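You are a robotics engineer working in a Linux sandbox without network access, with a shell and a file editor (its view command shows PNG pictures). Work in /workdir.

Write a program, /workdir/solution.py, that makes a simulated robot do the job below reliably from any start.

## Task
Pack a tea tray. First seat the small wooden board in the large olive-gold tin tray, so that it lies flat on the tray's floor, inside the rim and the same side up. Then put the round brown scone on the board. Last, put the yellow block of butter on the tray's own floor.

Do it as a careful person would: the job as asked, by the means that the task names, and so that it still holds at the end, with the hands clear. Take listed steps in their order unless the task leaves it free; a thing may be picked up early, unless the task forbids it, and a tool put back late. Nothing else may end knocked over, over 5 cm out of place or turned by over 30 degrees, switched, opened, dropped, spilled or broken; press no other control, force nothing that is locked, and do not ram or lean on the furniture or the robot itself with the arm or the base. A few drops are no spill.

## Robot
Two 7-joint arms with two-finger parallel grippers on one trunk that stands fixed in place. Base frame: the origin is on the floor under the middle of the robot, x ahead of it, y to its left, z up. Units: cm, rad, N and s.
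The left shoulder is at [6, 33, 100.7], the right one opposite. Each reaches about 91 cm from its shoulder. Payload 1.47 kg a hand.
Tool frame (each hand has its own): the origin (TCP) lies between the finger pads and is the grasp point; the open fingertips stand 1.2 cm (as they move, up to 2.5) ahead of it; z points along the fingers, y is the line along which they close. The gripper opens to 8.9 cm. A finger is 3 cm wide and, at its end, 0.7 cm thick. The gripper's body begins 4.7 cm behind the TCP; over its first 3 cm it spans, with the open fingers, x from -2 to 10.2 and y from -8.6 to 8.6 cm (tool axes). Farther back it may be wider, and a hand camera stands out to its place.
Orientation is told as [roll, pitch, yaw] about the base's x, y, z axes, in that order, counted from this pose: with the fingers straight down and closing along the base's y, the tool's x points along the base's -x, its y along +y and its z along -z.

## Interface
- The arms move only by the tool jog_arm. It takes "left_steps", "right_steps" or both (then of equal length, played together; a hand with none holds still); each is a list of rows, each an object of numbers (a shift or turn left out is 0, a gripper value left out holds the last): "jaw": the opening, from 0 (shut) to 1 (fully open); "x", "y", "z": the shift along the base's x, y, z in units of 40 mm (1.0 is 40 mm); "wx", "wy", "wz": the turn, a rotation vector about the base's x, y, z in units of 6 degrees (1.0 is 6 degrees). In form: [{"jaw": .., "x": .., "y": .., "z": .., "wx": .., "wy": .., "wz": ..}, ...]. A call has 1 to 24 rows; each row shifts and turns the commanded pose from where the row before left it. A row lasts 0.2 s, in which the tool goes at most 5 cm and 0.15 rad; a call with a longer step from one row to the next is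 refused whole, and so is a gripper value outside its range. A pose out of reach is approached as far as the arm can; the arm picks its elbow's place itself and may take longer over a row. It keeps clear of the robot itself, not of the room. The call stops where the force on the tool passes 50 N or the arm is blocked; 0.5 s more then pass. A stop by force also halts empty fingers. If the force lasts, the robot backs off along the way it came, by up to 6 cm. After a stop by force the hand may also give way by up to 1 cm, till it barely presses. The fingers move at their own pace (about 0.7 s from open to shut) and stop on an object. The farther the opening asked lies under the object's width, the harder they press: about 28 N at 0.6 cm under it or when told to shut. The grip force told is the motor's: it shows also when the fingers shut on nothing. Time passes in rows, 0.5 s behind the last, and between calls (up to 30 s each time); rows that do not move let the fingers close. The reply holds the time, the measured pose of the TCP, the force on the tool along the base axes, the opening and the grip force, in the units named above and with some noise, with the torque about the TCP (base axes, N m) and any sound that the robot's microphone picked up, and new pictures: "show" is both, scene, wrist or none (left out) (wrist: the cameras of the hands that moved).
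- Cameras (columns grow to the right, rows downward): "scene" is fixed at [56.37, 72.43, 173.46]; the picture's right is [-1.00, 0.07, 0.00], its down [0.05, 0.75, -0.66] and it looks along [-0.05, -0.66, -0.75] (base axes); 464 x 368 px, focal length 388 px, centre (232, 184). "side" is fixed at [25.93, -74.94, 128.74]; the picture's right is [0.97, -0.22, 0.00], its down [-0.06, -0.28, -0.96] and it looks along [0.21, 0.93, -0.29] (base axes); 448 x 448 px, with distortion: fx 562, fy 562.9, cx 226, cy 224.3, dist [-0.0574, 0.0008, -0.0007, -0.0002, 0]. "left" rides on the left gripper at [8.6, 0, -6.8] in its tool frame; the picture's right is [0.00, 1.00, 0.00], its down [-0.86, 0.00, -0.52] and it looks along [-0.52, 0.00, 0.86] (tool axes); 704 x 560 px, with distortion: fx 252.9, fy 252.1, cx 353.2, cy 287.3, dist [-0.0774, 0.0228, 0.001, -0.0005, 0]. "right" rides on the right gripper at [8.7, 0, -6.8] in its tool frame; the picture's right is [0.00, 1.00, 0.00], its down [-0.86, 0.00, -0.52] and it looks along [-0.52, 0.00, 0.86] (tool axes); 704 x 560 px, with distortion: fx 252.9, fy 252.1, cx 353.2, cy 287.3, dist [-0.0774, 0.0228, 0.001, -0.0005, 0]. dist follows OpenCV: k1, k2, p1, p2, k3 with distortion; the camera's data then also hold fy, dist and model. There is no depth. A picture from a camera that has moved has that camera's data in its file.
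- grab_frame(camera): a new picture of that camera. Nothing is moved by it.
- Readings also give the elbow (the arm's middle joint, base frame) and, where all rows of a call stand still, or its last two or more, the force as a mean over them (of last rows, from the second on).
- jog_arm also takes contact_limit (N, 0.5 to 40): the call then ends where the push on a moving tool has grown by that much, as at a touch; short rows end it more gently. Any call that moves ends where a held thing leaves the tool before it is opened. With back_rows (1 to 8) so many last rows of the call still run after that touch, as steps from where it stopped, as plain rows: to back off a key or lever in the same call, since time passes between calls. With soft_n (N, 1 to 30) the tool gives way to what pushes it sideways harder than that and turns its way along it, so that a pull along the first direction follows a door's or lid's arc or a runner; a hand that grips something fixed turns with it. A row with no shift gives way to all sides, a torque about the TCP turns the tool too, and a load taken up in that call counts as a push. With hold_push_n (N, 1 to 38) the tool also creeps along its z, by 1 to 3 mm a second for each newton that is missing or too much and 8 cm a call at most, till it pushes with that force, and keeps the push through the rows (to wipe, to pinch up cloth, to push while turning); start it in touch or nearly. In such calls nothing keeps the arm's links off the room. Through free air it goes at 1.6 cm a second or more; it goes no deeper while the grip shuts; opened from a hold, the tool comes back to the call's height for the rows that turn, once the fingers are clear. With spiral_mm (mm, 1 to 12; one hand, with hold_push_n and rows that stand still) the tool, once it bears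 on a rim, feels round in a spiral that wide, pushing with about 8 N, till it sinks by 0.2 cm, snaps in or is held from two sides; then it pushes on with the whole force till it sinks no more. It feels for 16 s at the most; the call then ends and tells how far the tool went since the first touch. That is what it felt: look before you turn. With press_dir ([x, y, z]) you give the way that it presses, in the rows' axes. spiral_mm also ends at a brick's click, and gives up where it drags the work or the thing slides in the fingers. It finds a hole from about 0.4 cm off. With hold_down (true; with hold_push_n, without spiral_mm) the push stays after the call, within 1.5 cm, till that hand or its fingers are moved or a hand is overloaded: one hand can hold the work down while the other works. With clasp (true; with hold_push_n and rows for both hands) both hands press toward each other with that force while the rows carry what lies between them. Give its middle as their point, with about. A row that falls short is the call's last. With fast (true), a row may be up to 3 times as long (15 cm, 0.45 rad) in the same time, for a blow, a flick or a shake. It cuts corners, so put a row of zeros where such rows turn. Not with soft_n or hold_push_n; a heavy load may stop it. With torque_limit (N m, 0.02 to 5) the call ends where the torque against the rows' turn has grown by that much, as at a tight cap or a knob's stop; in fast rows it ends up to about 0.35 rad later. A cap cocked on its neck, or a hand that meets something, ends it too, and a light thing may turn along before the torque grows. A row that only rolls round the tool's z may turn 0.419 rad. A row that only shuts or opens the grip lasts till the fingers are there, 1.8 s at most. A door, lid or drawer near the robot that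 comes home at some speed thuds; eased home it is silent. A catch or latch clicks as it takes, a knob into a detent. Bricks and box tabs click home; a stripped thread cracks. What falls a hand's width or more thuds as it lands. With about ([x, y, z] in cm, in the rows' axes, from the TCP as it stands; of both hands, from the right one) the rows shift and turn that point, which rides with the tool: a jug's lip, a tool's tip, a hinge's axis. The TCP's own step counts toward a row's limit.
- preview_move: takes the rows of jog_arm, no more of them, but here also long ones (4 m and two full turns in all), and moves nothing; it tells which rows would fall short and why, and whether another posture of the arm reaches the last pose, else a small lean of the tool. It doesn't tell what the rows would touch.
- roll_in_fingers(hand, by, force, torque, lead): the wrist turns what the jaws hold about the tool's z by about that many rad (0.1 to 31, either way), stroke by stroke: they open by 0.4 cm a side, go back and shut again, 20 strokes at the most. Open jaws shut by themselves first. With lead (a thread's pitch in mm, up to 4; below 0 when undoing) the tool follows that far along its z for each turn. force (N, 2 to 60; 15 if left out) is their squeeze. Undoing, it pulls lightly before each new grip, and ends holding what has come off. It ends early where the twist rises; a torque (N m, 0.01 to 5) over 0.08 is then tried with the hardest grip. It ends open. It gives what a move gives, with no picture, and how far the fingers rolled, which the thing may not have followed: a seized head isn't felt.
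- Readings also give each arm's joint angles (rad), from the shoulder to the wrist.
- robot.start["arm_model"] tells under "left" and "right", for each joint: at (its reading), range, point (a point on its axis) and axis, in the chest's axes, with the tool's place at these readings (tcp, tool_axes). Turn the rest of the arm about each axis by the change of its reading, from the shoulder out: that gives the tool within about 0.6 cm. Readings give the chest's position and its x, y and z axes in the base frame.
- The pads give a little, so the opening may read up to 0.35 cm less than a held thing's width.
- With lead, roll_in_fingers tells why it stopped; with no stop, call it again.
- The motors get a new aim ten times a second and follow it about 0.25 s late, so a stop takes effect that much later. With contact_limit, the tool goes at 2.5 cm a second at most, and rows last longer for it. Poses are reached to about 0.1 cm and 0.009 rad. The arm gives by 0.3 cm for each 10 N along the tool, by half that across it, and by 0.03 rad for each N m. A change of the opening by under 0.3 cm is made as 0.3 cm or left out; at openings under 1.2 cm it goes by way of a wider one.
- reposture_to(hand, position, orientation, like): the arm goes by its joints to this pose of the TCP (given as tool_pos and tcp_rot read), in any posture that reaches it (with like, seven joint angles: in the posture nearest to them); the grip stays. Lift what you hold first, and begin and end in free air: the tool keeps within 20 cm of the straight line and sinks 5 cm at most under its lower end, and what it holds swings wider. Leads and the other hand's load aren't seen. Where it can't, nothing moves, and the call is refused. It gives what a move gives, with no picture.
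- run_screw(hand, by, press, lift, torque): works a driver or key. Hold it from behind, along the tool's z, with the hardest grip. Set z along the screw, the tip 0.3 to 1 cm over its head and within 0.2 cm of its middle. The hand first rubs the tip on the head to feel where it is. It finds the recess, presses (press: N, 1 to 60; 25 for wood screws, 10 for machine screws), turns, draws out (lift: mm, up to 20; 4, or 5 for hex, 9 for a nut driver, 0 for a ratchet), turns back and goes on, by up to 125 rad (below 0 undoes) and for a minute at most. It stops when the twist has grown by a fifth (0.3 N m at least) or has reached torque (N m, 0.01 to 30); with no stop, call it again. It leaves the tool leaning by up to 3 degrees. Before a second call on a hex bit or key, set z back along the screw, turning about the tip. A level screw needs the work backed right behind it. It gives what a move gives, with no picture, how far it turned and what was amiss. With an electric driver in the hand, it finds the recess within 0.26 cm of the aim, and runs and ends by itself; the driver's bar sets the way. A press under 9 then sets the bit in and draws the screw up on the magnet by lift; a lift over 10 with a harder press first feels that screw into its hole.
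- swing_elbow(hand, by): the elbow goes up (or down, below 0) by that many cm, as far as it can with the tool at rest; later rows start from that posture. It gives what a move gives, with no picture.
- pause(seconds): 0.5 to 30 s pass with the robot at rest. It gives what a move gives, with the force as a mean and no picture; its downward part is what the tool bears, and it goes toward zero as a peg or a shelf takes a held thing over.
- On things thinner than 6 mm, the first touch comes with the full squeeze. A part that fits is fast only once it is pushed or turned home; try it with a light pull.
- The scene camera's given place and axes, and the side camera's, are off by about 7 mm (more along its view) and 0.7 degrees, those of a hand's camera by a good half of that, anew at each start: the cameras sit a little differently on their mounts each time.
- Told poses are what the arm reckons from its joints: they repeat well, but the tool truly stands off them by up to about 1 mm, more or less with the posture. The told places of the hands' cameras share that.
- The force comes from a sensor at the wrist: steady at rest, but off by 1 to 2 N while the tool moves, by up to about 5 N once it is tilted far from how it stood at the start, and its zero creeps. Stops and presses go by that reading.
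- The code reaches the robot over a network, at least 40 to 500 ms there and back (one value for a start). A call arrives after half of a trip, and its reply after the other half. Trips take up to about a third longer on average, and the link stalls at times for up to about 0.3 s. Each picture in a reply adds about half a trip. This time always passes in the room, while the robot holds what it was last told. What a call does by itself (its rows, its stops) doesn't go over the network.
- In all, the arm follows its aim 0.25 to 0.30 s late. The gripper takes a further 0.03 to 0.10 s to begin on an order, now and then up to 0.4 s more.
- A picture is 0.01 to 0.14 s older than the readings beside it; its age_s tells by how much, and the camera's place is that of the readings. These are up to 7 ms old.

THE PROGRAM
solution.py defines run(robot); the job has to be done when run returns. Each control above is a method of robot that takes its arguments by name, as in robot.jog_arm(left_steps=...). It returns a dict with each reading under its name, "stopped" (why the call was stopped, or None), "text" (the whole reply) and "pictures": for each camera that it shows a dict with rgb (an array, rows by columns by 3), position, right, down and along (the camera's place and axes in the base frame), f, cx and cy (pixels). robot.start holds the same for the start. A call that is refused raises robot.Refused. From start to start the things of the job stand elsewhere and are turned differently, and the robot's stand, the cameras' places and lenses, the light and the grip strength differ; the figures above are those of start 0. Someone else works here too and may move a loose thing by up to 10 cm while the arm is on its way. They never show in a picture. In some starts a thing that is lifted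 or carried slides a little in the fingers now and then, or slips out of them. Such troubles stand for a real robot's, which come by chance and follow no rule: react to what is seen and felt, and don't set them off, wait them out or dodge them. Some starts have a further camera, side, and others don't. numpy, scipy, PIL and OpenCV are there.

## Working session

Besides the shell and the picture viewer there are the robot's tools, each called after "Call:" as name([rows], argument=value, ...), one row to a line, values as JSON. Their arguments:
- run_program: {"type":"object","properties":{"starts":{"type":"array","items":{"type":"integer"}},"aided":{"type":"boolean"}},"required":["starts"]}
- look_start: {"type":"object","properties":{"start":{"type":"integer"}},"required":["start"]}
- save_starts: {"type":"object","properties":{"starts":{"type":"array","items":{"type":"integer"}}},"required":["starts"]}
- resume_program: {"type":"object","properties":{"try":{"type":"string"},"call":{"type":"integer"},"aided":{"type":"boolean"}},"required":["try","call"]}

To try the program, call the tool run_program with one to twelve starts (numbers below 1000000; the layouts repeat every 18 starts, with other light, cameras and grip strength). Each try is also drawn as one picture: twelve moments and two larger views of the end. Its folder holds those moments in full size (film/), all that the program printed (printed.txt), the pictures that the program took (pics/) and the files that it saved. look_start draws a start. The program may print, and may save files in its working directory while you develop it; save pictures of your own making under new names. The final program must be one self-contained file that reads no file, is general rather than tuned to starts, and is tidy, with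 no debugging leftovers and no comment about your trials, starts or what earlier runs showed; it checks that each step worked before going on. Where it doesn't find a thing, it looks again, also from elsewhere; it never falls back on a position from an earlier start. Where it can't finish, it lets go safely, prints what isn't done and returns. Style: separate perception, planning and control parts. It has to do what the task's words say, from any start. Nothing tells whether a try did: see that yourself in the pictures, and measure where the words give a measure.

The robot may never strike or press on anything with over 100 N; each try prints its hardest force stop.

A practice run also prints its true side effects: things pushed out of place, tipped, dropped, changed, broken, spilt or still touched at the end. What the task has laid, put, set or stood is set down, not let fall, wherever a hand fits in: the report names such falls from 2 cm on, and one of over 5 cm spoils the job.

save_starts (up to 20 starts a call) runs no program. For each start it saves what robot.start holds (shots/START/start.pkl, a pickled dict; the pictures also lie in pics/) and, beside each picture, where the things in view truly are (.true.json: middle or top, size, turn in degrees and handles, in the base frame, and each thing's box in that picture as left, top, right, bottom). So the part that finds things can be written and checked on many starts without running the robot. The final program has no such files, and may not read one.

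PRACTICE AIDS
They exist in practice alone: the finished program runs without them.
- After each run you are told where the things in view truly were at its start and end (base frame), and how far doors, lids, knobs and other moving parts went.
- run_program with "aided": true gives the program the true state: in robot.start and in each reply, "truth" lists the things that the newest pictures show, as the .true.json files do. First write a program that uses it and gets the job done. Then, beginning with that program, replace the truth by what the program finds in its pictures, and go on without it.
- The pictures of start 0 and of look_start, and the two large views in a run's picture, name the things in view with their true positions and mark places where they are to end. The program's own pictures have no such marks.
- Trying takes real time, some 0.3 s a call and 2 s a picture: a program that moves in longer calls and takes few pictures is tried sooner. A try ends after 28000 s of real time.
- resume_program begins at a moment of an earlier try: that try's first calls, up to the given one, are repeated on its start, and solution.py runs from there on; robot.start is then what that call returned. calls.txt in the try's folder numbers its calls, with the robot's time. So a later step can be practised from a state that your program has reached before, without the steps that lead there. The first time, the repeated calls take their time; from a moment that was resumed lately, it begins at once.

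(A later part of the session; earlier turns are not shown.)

Call:
run_program(starts=[136,130,122])

```text
start 136: the program ran to its end; ended at 236 s after 115 calls; force stops 0; side effects: none; picture: runs/025_start136/film.png
truly, at the start (base frame, cm): narrow pine board middle [58.0, 29.0, 95.9], turned -90.0 degrees; tin tray top [56.0, -2.0, 91.4], turned 0.0 degrees; scone middle [48.5, -34.4, 94.0], turned 64.0 degrees; block of butter middle [81.6, 18.6, 92.3], turned 138.0 degrees; tin tray middle [56.0, -2.0, 91.9], turned 0.0 degrees; bag of wraps middle [61.3, -32.9, 101.1]; ramekin middle [58.0, 29.0, 93.3], turned -90.0 degrees; red egg box middle [61.5, -37.0, 95.4], turned -86.0 degrees; soya carton middle [79.0, -4.5, 101.4], turned -82.0 degrees
truly, at the end (base frame, cm): narrow pine board middle [55.9, -8.4, 91.8], turned -84.0 degrees; tin tray top [56.0, -2.0, 91.4], turned 0.0 degrees; scone middle [56.0, -7.6, 94.6], turned 93.0 degrees; block of butter middle [60.2, 5.9, 92.7], turned 89.0 degrees; bag of herbs middle [62.0, -45.6, 100.6]; bag of wraps middle [61.3, -32.9, 101.1]; red egg box middle [61.5, -37.0, 95.4], turned -86.0 degrees; green glass board middle [59.0, -46.5, 91.3], turned -90.0 degrees; ramekin middle [58.0, 29.0, 93.3], turned -90.0 degrees; red apple middle [61.9, -59.0, 95.8], turned 55.0 degrees; bunch of bananas middle [64.7, -66.0, 102.6], turned -74.0 degrees; red apple middle [59.4, -65.6, 95.7], turned 125.0 degrees; clear fruit bowl middle [64.0, -63.5, 97.9], turned -90.0 degrees; orange middle [68.3, -61.2, 95.9]; dinner plate middle [64.0, -63.5, 92.8], turned -90.0 degrees
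truly, parts that move: corner unit drawer slides from 0 (shut) to 370 (open) mm: 0 at the start, 0 to 0 on the way, 0 at the end; pan unit drawer slides from 0 (shut) to 370 (open) mm: 0 at the start, 0 to 0 on the way, 0 at the end

start 130: the program ran to its end; ended at 216 s after 114 calls; force stops 0; side effects: none; picture: runs/025_start130/film.png
truly, at the start (base frame, cm): narrow pine board middle [63.0, 34.0, 95.9], turned -90.0 degrees; tin tray top [61.0, 3.0, 91.4], turned 0.0 degrees; scone middle [52.9, -35.1, 94.0], turned 94.0 degrees; block of butter middle [81.7, 36.3, 92.3], turned 111.0 degrees; ramekin middle [63.0, 34.0, 93.3], turned -90.0 degrees; tin tray middle [61.0, 3.0, 91.9], turned 0.0 degrees; bag of wraps middle [66.2, -27.9, 101.1]
truly, at the end (base frame, cm): narrow pine board middle [60.5, -4.1, 91.8], turned -82.0 degrees; tin tray top [61.0, 3.0, 91.4], turned 0.0 degrees; scone middle [60.6, -3.8, 94.6], turned 126.0 degrees; block of butter middle [67.0, 10.5, 92.7], turned 90.0 degrees; bag of wraps middle [66.2, -27.9, 101.1]; bag of herbs middle [67.0, -40.6, 100.6]; red egg box middle [66.5, -32.0, 95.4], turned -86.0 degrees; ramekin middle [63.0, 34.0, 93.3], turned -90.0 degrees; green glass board middle [64.0, -41.5, 91.3], turned -90.0 degrees; clear fruit bowl middle [69.0, -58.5, 97.9], turned -90.0 degrees; dinner plate middle [69.0, -58.5, 92.8], turned -90.0 degrees; tin tray middle [61.0, 3.0, 91.9], turned 0.0 degrees
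truly, parts that move: pan unit drawer slides from 0 (shut) to 370 (open) mm: 0 at the start, 0 to 0 on the way, 0 at the end; corner unit drawer slides from 0 (shut) to 370 (open) mm: 0 at the start, 0 to 0 on the way, 0 at the end

start 122: the program ran to its end; ended at 218 s after 114 calls; force stops 0; side effects: none; picture: runs/025_start122/film.png
truly, at the start (base frame, cm): narrow pine board middle [63.0, 34.0, 95.9], turned -90.0 degrees; tin tray top [61.0, 3.0, 91.4], turned 0.0 degrees; scone middle [53.4, -29.4, 94.0], turned 55.0 degrees; block of butter middle [87.7, 27.9, 92.3], turned -175.0 degrees; tin tray middle [61.0, 3.0, 91.9], turned 0.0 degrees
truly, at the end (base frame, cm): narrow pine board middle [60.8, -4.0, 91.8], turned -84.0 degrees; tin tray top [61.0, 3.0, 91.4], turned 0.0 degrees; scone middle [61.3, -4.1, 94.6], turned 39.0 degrees; block of butter middle [63.1, 11.2, 92.7], turned 150.0 degrees; bag of wraps middle [66.2, -27.9, 101.1]; bag of herbs middle [67.0, -40.6, 100.6]; red egg box middle [66.5, -32.0, 95.4], turned -86.0 degrees; ramekin middle [63.0, 34.0, 93.3], turned -90.0 degrees; green glass board middle [64.0, -41.5, 91.3], turned -90.0 degrees; red apple middle [66.9, -54.1, 95.8], turned 55.0 degrees; red apple middle [64.4, -60.6, 95.7], turned 125.0 degrees; bunch of bananas middle [69.7, -61.0, 102.6], turned -74.0 degrees; clear fruit bowl middle [69.0, -58.5, 97.9], turned -90.0 degrees; orange middle [73.3, -56.2, 95.9]; dinner plate middle [69.0, -58.5, 92.8], turned -90.0 degrees; tin tray middle [61.0, 3.0, 91.9], turned 0.0 degrees
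truly, parts that move: pan unit drawer slides from 0 (shut) to 370 (open) mm: 0 at the start, 0 to 0 on the way, 0 at the end; corner unit drawer slides from 0 (shut) to 370 (open) mm: 0 at the start, 0 to 0 on the way, 0 at the end
```

```bash
cd /workdir; ls; ls parts dev runs | head -150; wc -l parts/*; grep plan_grasps runs/025_*/log.txt | head -60
```

```text
dev
parts
pics
runs
shots
solution.py
start0
dev:
a.png
aided.py
b.png
base.py
build.sh
cols.pkl
colstat.py
crop.py
data.py
dbg.py
decomp.py
edges.py
events.py
exp.py
exp_head.py
fake.py
grips.py
kin.py
land.py
lib.py
logged.py
logger.py
pev.py
pev2.py
pev3.py
replay.py
res.pkl
scenes0.png
scenes1.png
scones.py
sol.py
solution_aided_v1.py
solution_unaided_v1.py
solution_unaided_v2.py
summ.py
trace.py
x_views.py

parts:
00_head.py
20_perception.py
30_planning.py
35_moves.py
40_control.py
50_job.py

runs:
002_start1
004_start1
005_start1
006_start5
007_start1
007_start2
008_start0
008_start3
008_start4
008_start5
008_start6
008_start7
008_start8
008_start9
009_start0
010_start3
011_start10
011_start12
012_start11
012_start13
012_start14
012_start15
012_start16
012_start17
012_start18
012_start19
012_start20
012_start21
012_start22
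012_start23
013_start100
013_start101
013_start102
014_start103
014_start104
014_start105
014_start106
014_start107
014_start108
014_start109
014_start110
014_start111
014_start112
014_start113
014_start114
015_start115
015_start116
015_start117
015_start118
015_start119
015_start120
015_start121
015_start122
015_start123
015_start124
015_start125
015_start126
016_start121
017_start121
018_start121
019_start121
020_start121
021_start121
022_start123
023_start121
024_start114
024_start121
024_start127
024_start128
024_start129
024_start130
024_start131
024_start132
024_start133
024_start134
024_start135
024_start136
025_start122
025_start130
025_start136
  187 parts/00_head.py
  371 parts/20_perception.py
  229 parts/30_planning.py
  258 parts/35_moves.py
  121 parts/40_control.py
  333 parts/50_job.py
 1499 total
runs/025_start122/log.txt:plan_grasps board left [4.5 4.5 4.6 6. ]
runs/025_start122/log.txt:plan_grasps scone left [3.3 3.3 3.7 4.1]
runs/025_start122/log.txt:plan_grasps scone right [2.5 2.7 2.7 2.7]
runs/025_start122/log.txt:plan_grasps butter left [17.2 17.3 17.5 18. ]
runs/025_start122/log.txt:plan_grasps butter left [ 9.6  9.8  9.9 10. ]
runs/025_start122/log.txt:plan_grasps butter left [10.2 10.4 10.5 10.5]
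runs/025_start122/log.txt:plan_grasps butter left [11.9 11.9 11.9 11.9]
runs/025_start122/log.txt:plan_grasps butter left [11.2 11.2 11.3 11.3]
runs/025_start130/log.txt:plan_grasps board left [3.5 4.6 4.7 4.8]
runs/025_start130/log.txt:plan_grasps board right [19.6 19.7 19.8 64.3]
runs/025_start130/log.txt:plan_grasps scone left [5.1 6.1 6.5 6.8]
runs/025_start130/log.txt:plan_grasps scone right [2.1 2.4 2.4 2.5]
runs/025_start130/log.txt:plan_grasps butter left [20.1 20.3 21.  21.3]
runs/025_start130/log.txt:plan_grasps butter left [13.9 14.1 14.2 14.4]
runs/025_start130/log.txt:plan_grasps butter left [13.4 13.8 14.1 14.5]
runs/025_start130/log.txt:plan_grasps butter left [13.5 13.6 13.7 13.9]
runs/025_start130/log.txt:plan_grasps butter left [15.  15.  15.2 15.3]
runs/025_start136/log.txt:plan_grasps board left [4.5 4.6 5.3 6.2]
runs/025_start136/log.txt:plan_grasps board right [23.7 23.8 23.8 25.8]
runs/025_start136/log.txt:plan_grasps scone left [3.6 3.9 4.1 4.3]
runs/025_start136/log.txt:plan_grasps scone right [2.5 2.7 2.8 3. ]
runs/025_start136/log.txt:plan_grasps butter left [14.6 14.6 14.9 16. ]
runs/025_start136/log.txt:plan_grasps butter left [17.1 17.1 17.2 17.5]
runs/025_start136/log.txt:plan_grasps butter left [14.3 14.4 14.7 15.3]
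runs/025_start136/log.txt:plan_grasps butter left [12.1 12.1 12.2 12.7]
runs/025_start136/log.txt:plan_grasps butter left [11.8 12.  12.5 12.5]
```

```bash
cd /workdir; cat parts/00_head.py parts/50_job.py
```

```text
"""Pack a tea tray: the board into the tray, the scone onto the board, the butter beside it.

The file has four parts: perception (pictures to things), planning (things to paths),
control (paths to robot calls) and the job itself. Units are cm, rad and N, in the base frame.
"""
from dataclasses import dataclass, field, replace
from itertools import chain, product

import cv2
import numpy as np
from scipy import ndimage
from scipy.spatial.transform import Rotation

# The room: the worktop's height, and the wall cupboards over its back part.
WORKTOP = 91.0
CUPBOARD_RISE = 33.5
CUPBOARD_SETBACK = 27.0
MAT_THICKNESS = 0.6

# The things: length, width and height.
SIZES = {
    "tray": (37.0, 31.0, 1.8),
    "board": (17.0, 10.0, 0.8),
    "ramekin": (8.6, 8.6, 4.5),
    "scone": (6.8, 6.8, 4.8),
    "butter": (8.0, 5.0, 2.7),
}
CORNER_RADII = {"tray": 7.3, "board": 0.0, "ramekin": 4.3, "scone": 3.4, "butter": 0.0}
TRAY_FLOOR = 0.4
TRAY_WALL = 2.0

# The hand.
FULL_OPENING = 8.9
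FINGER_HALF_WIDTH = 1.5
FINGERS_DOWN = np.diag([-1.0, 1.0, -1.0])

UP = np.array([0.0, 0.0, 1.0])


class Trouble(Exception):
    """A step did not work out; the message says how."""


# ======================================================================================
# Geometry
# ======================================================================================

def unit(vectors):
    vectors = np.asarray(vectors, float)
    return vectors / np.linalg.norm(vectors, axis=-1, keepdims=True)


def heading(angle):
    return np.array([np.cos(angle), np.sin(angle), 0.0])


def turn(axis, angle):
    return Rotation.from_rotvec(np.asarray(axis) * angle).as_matrix()


def axes_from(z, x):
    """The rotation whose z axis is z and whose x axis lies nearest to x."""
    z = unit(z)
    x = unit(x - z * np.dot(x, z))
    return np.stack([x, np.cross(z, x), z], axis=1)


def make_pose(position, rotation):
    pose = np.eye(4)
    pose[:3, :3], pose[:3, 3] = rotation, position
    return pose


def shifted(poses, shift):
    poses = np.array(poses)
    poses[..., :3, 3] += shift
    return poses


def backed(poses, distance):
    """Poses drawn back along their own z axis."""
    return shifted(poses, -distance * poses[..., :3, 2])


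def transform(poses, points):
    return points @ np.swapaxes(poses[..., :3, :3], -1, -2) + poses[..., None, :3, 3]


def difference(start, goal):
    """The shift and the rotation vector that lead from one pose to another."""
    rotation = goal[..., :3, :3] @ np.swapaxes(start[..., :3, :3], -1, -2)
    return goal[..., :3, 3] - start[..., :3, 3], Rotation.from_matrix(rotation).as_rotvec()


def advanced(poses, shift, rotation_vector):
    poses = shifted(poses, shift)
    poses[..., :3, :3] = Rotation.from_rotvec(rotation_vector).as_matrix() @ poses[..., :3, :3]
    return poses


@dataclass(frozen=True)
class Thing:
    """A thing's middle and axes; its x axis runs along its length."""
    name: str
    pose: np.ndarray
    score: float = 1.0

    @classmethod
    def resting(cls, name, place, yaw, level):
        centre = [place[0], place[1], level + SIZES[name][2] / 2]
        return cls(name, make_pose(centre, turn(UP, yaw)))

    @property
    def size(self):
        return np.array(SIZES[self.name])

    @property
    def centre(self):
        return self.pose[:3, 3]

    @property
    def yaw(self):
        return np.arctan2(self.pose[1, 0], self.pose[0, 0])

    @property
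    def tilt(self):
        return np.arccos(min(1.0, abs(self.pose[2, 2])))

    @property
    def half_height(self):
        return np.abs(self.pose[2, :3]) @ self.size / 2

    @property
    def foot(self):
        return self.centre[2] - self.half_height

    @property
    def top(self):
        return self.centre[2] + self.half_height

    def outline(self, inset=0.0):
        """Points round the thing in its own x-y plane."""
        radius = max(CORNER_RADII[self.name] - inset, 0.0)
        half = self.size[:2] / 2 - inset - radius
        angles = np.linspace(0, np.pi / 2, 7 if radius else 1)
        return np.array([[*(half * signs), 0.0] + radius * heading(quarter * np.pi / 2 + angle)
                         for quarter, signs in enumerate([(1, 1), (-1, 1), (-1, -1), (1, -1)])
                         for angle in angles])

    def plan_distance(self, points):
        """Signed distance from the thing's outline as seen from above, below 0 inside."""
        radius = CORNER_RADII[self.name]
        local = (np.asarray(points)[..., :2] - self.centre[:2]) @ turn(UP, self.yaw)[:2, :2]
        beyond = np.abs(local) - (self.size[:2] / 2 - radius)
        return np.linalg.norm(np.maximum(beyond, 0), axis=-1) + np.minimum(beyond.max(-1), 0) - radius


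@dataclass(frozen=True)
class Edge:
    """A straight edge of the worktop."""
    inward: np.ndarray
    offset: float

    def depth(self, points):
        return np.asarray(points)[..., :2] @ self.inward[:2] - self.offset


@dataclass
class Scene:
    """What is known of the worktop round a centre.

    That is its edges (the front one first), its clutter, its things, and the line along which each was last squeezed.
    """
    centre: np.ndarray
    edges: list
    clutter: "Clutter"
    things: dict = field(default_factory=dict)
    squeezed: dict = field(default_factory=dict)

    def edge_distance(self, points):
        """Signed distance from the worktop's outline, below 0 on the worktop."""
        return np.max([-edge.depth(points) for edge in self.edges], axis=0)

    @property
    def tray_floor(self):
        return self.things["tray"].foot + TRAY_FLOOR



# ======================================================================================
# The job
# ======================================================================================

STEPS = {"board": "seating the board in the tray", "scone": "putting the scone on the board",
         "butter": "putting the butter on the tray's floor"}
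ATTEMPTS = 6


class Scout:
    """Takes the empty hands through free air, and keeps the scene up to date with what the cameras show."""
    AHEAD = np.array([55.0, 0.0, WORKTOP])
    CLOSE, WHOLE_TRAY, WIDE = 27.0, 36.0, 42.0

    def __init__(self, link):
        self.link, self.eyes, self.random = link, Eyes(), np.random.default_rng(0)
        self.hands, self.parked = [Hand(link, side) for side in ("left", "right")], set()
        views = [self.eyes.view(camera, picture, self.AHEAD) for camera, picture in link.robot.start["pictures"].items()]
        tray = locate("tray", views, {}, self.AHEAD, 55)
        centre = tray.centre if tray else self.AHEAD
        inward = unit(centre * [1, 1, 0])
        self.scene = Scene(centre, [Edge(inward, centre @ inward - 20)], Clutter(centre))
        self.scene.clutter.update(self.scene.edge_distance)

    def other(self, hand):
        return self.hands[hand is self.hands[0]]

    def planner(self, hand, ignore=(), alone=False):
        centres, radii = self.other(hand).spheres()
        bulky = (radii > 2.8) & (not alone)
        return Planner(hand.arm, hand.joints, Room(self.scene, (centres[bulky], radii[bulky]), ignore), self.random)

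    def travel(self, hand, options):
        """Take the arm to the first posture of the best option that it can get to; return that option's row."""
        planner = self.planner(hand)
        ways = [planner.transit(joints, hand.opening) for joints in options.first]
        costs = options.cost + [cost for _, cost in ways]
        best = np.argmin(costs)
        if not costs[best] < Planner.TOO_COSTLY:
            raise Trouble(f"the {hand.side} arm finds no free way")
        self.parked.discard(hand)
        hand.change_posture(ways[best][0])
        return options.row[best]

    def go_to_any(self, hand, poses, costs):
        for tries_left in (2, 1, 0):
            try:
                return self.travel(hand, self.planner(hand).postures(poses, costs, hand.opening, 4))
            except Trouble:
                if not tries_left:
                    raise

    def park(self, hand):
        if hand not in self.parked:
            self.go_to_any(hand, *parking_poses(hand.camera_mount, hand.arm.shoulder, self.scene.centre))
            self.parked.add(hand)

    def look(self, camera):
        picture = self.link.call("grab_frame", camera=camera)["pictures"][camera]
        return self.eyes.view(camera, picture, self.scene.centre)

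    def view(self, target, distance, side=None, hand=None):
        """Bring a hand's camera, the nearest if none is given, over the target and look."""
        if not hand:
            hand = min(self.hands, key=lambda one: np.linalg.norm(target - one.arm.shoulder))
            self.park(self.other(hand))
        self.go_to_any(hand, *viewing_poses(hand.camera_mount, target, distance, side))
        return self.look(hand.side)

    def wide_view(self, leftward, hand=None):
        """A view from the front of the worktop, so many cm left of the scene's centre."""
        inward = self.scene.edges[0].inward
        return self.view(self.scene.centre + leftward * np.cross(UP, inward) - 3 * inward, self.WIDE, -inward, hand)

    def look_round(self):
        """One view after another, from more and more places."""
        for camera in self.link.robot.start["pictures"]:
            yield self.look(camera)
        for leftward in (0, 25, -25, 45, -45):
            try:
                yield self.wide_view(leftward)
            except Trouble:
                continue

    def take_in(self, views, names, centre, reach):
        """Enter into the scene those of the named things that the views show, and return their names.

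        A board that is seen raised off the worktop hides the ramekin on which it lies.
        """
        things, found = self.scene.things, []
        for name in names:
            thing = locate(name, views, things, centre, reach)
            if thing:
                things[name] = thing
                found.append(name)
        if "board" in found and things["board"].foot > WORKTOP + 2:
            things.setdefault("ramekin", Thing.resting("ramekin", things["board"].centre, 0.0, WORKTOP))
        return found

    def carve(self, views):
        for view in views:
            self.scene.clutter.carve(view, self.scene.things)
        self.scene.clutter.update(self.scene.edge_distance)

    def survey(self):
        """Look over the worktop with both hands, for its things, its edges and its clutter."""
        left, right = self.hands
        views = [self.wide_view(-18, right)]
        self.park(right)
        views.append(self.wide_view(18, left))
        found = self.take_in(views, ["tray", *STEPS], self.scene.centre, 60)
        for name in ("tray", "board"):
            if name not in found:
                self.inspect(name)
        self.scene.centre = self.scene.things["tray"].centre
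        self.scene.edges = find_edges(views, self.scene.things) or self.scene.edges
        self.carve(views)

    def inspect(self, name, side=None):
        """Find a thing from close by: where it was last seen, or else wherever a look round shows it."""
        things = self.scene.things
        elsewhere = (locate(name, [view], things, self.scene.centre, 60) for view in self.look_round())
        for guess in filter(None, chain([things.get(name)], elsewhere)):
            view = self.view(guess.centre, self.WHOLE_TRAY if name == "tray" else self.CLOSE, side)
            if self.take_in([view], [name], guess.centre, 16):
                self.carve([view])
                return things[name]
        raise Trouble(f"the {name} is nowhere to be seen")

    def review(self, hand, names):
        """Look down on the tray and on those of the named things that are in it or near it."""
        centre = self.scene.things["tray"].centre
        self.take_in([self.view(centre, self.WHOLE_TRAY, hand=hand)], ["tray", *names], centre, 22)

    def has_shifted(self, hand, names):
        """Whether the parked fellow of a hand sees any of these things elsewhere than the scene has them."""
        view, shifted_any = self.look(self.other(hand).side), False
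        for name in names:
            known = self.scene.things[name]
            seen = locate(name, [view], self.scene.things, known.centre, 14)
            if seen and seen.score > 0.6 and abs(seen.foot - known.foot) < 2 and np.linalg.norm(seen.centre - known.centre) > 3:
                self.scene.things[name], shifted_any = seen, True
        return shifted_any


class Transfer:
    """One hand taking one thing to its goal."""
    ENTRY_TOUCH, LANDING_TOUCH, FOOD_GRIP = 5.0, 2.0, 1.6
    SQUEEZE_DEPTHS = {"scone": 0.9, "butter": 0.25}

    def __init__(self, scout, name):
        self.scout, self.scene, self.name = scout, scout.scene, name
        self.hand = self.grasp = None
        self.trail = []

    def run(self):
        self.reach()
        try:
            self.enter()
            self.close()
            self.carry()
        except Trouble:
            self.withdraw()
            raise
        self.release()

    def reach(self):
        """Choose the hand and its grasp, and go to where the way in begins."""
        centre = self.scene.things[self.name].centre
        plans = [(hand, *plan_grasps(self.scout.planner(hand, [self.name], alone=True), self.scene, self.name))
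                 for hand in self.scout.hands if np.linalg.norm(centre - hand.arm.shoulder) < 88]
        plans = [plan for plan in plans if plan[2].cost[0] < Planner.TOO_COSTLY]
        if not plans:
            raise Trouble(f"neither hand has a safe way to move the {self.name}")
        self.hand, grasps, options = min(plans, key=lambda plan: plan[2].cost[0])
        self.scout.park(self.scout.other(self.hand))
        self.hand.set_opening(grasps[options.row[0]].opening)
        self.grasp = grasps[self.scout.travel(self.hand, options)]
        self.hand.set_opening(self.grasp.opening)

    def enter(self):
        """Bring the open fingers round the thing, making sure on the way that it is still there."""
        if self.name == "board":
            if self.scout.has_shifted(self.hand, ["board"]):
                raise Trouble("the board has been moved")
            return self.feel_to([self.grasp.entered])
        self.centre_on_food()
        level = self.scene.things[self.name].top + 0.8
        self.feel_to([self.grasp.ready, self.grasp.hovering(level)])
        self.centre_on_food()
        self.feel_to([self.grasp.hovering(level), self.grasp.entered])
        self.check_food()

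    def feel_to(self, poses):
        stopped = self.hand.move(poses, touch=self.ENTRY_TOUCH)
        if stopped:
            raise Trouble(f"the hand met something on its way to the {self.name}")

    def check_food(self):
        seen = recheck(self.scout.look(self.hand.side), self.scene.things[self.name])
        if not seen:
            raise Trouble(f"the {self.name} has been moved")
        return seen

    def centre_on_food(self):
        """Shift the grasp along the line on which the fingers close, as the hand's own camera tells."""
        thing, across = self.scene.things[self.name], unit(self.grasp.entered[:3, 1] * [1, 1, 0])
        shift = across * ((self.check_food().centre - thing.centre) @ across)
        self.scene.things[self.name] = replace(thing, pose=shifted(thing.pose, shift))
        self.grasp = self.grasp.shifted(shift)

    def close(self):
        if self.name == "board":
            self.hand.move([self.grasp.closed], step=0.4, openings=[2 * self.grasp.width])
            self.hand.set_opening(0.0)
        else:
            self.hand.squeeze(self.grasp.width, self.SQUEEZE_DEPTHS[self.name], self.FOOD_GRIP)
            self.scene.squeezed[self.name] = self.grasp.closed[:3, 1]
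        if not self.holds():
            raise Trouble(f"the fingers closed beside the {self.name}")

    def holds(self):
        if self.name == "board":
            return 0.4 < self.hand.opening < 1.5
        return self.hand.grip_force > 2 * Hand.IDLE_FORCE or self.hand.settled_grip_force() > Hand.IDLE_FORCE

    def bear(self, goal, **options):
        """Move the held thing and return why the arm stopped, if it did; a slide in the fingers is no reason to."""
        for _ in range(6):
            stopped = self.hand.move([goal], **options)
            if not self.holds():
                self.expect_under_hand()
                raise Trouble(f"the {self.name} has slipped out of the fingers")
            if not stopped or Hand.SLID not in stopped:
                break
            if self.name != "board":
                self.hand.squeeze(self.grasp.width, 0.0, 0.7 * self.FOOD_GRIP)
        return stopped

    def expect_under_hand(self):
        """Enter the thing into the scene as lying under the hand, though not yet seen there."""
        held = Thing(self.name, self.hand.pose @ self.grasp.held)
        self.scene.things[self.name] = replace(Thing.resting(self.name, held.centre, held.yaw, WORKTOP + 1), score=0.0)

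    def carry(self):
        """Take the thing over its goal, anew if that has shifted meanwhile, and down till it touches."""
        for _ in range(3):
            planner = self.scout.planner(self.hand, ignore=[self.name])
            *way, goal = plan_carry(planner, self.scene, self.name, replace(self.grasp, closed=self.hand.pose))
            for pose, step in zip(way, (1.0, 2.0, 2.0)):
                self.trail.append(self.hand.pose)
                if self.bear(pose, step=step):
                    raise Trouble(f"the arm was stopped while it carried the {self.name}")
            if not self.scout.has_shifted(self.hand, ["tray"] + ["board"] * (self.name != "board")):
                break
        self.trail.append(self.hand.pose)
        if self.bear(shifted(goal, 1.4 * UP), step=1.0):
            raise Trouble(f"the {self.name} met something over its place")
        self.bear(shifted(goal, -0.4 * UP), step=0.15, touch=self.LANDING_TOUCH)

    def release(self):
        self.expect_under_hand()
        if self.name == "board":
            poses, openings = board_release(self.hand.pose, self.scene.tray_floor)
            self.hand.move(poses[:-1], step=0.6, openings=openings[:-1])
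            self.hand.move(poses[-1:])
        else:
            self.hand.set_opening(min(FULL_OPENING, self.grasp.width + 1.4))
            self.hand.move([backed(shifted(self.hand.pose, 4 * UP), 4)], step=1.5)

    def withdraw(self):
        """Set back what is still held where it was taken, let go, and leave by the way that the hand came."""
        if self.trail and not self.holds():
            self.hand.set_opening(self.grasp.opening)
            self.hand.move([shifted(self.hand.pose, 6 * UP)])
            return
        for pose in self.trail[:0:-1]:
            self.hand.move([pose], step=2.0)
        if self.trail:
            self.hand.move([self.grasp.closed], step=0.3, touch=self.ENTRY_TOUCH)
        if self.name == "board" and self.hand.opening < 2:
            self.hand.move([self.grasp.entered], step=0.4, openings=[self.grasp.opening])
        self.hand.set_opening(self.grasp.opening)
        self.hand.move([self.grasp.ready], step=1.5)


def is_done(scene, name):
    thing = scene.things.get(name)
    return bool(thing) and thing.score > 0 and thing.foot < WORKTOP + 2 and goal_margin(scene, thing) > -0.2


def steps_left(scene):
    """The first step that isn't seen to be done, and all after it."""
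    names = list(STEPS)
    while names and "tray" in scene.things and is_done(scene, names[0]):
        names.pop(0)
    return names


def pack(scout):
    """Do the steps in their order, each till it is seen to be done; later attempts look from other sides."""
    attempts = dict.fromkeys(STEPS, 0)
    while steps_left(scout.scene):
        name = steps_left(scout.scene)[0]
        attempts[name] += 1
        if attempts[name] > ATTEMPTS:
            return
        try:
            scout.inspect(name, heading(attempts[name] * 2 * np.pi / 3) if attempts[name] > 2 else None)
            if not is_done(scout.scene, name):
                transfer = Transfer(scout, name)
                transfer.run()
                scout.review(transfer.hand, [one for one in STEPS if attempts[one]])
        except Trouble as trouble:
            print(f"Trouble with {STEPS[name]}: {trouble}.")


def run(robot):
    scout = Scout(Link(robot))
    try:
        scout.survey()
        pack(scout)
    except Trouble as trouble:
        print(f"The worktop could not be made out: {trouble}.")
    for hand in scout.hands:
        try:
            scout.park(hand)
        except Trouble as trouble:
            print(f"The {hand.side} hand stays where it is: {trouble}.")
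    left = steps_left(scout.scene)
    print("Not done: " + "; ".join(STEPS[name] for name in left) + "." if left else "The tray is packed.")
```

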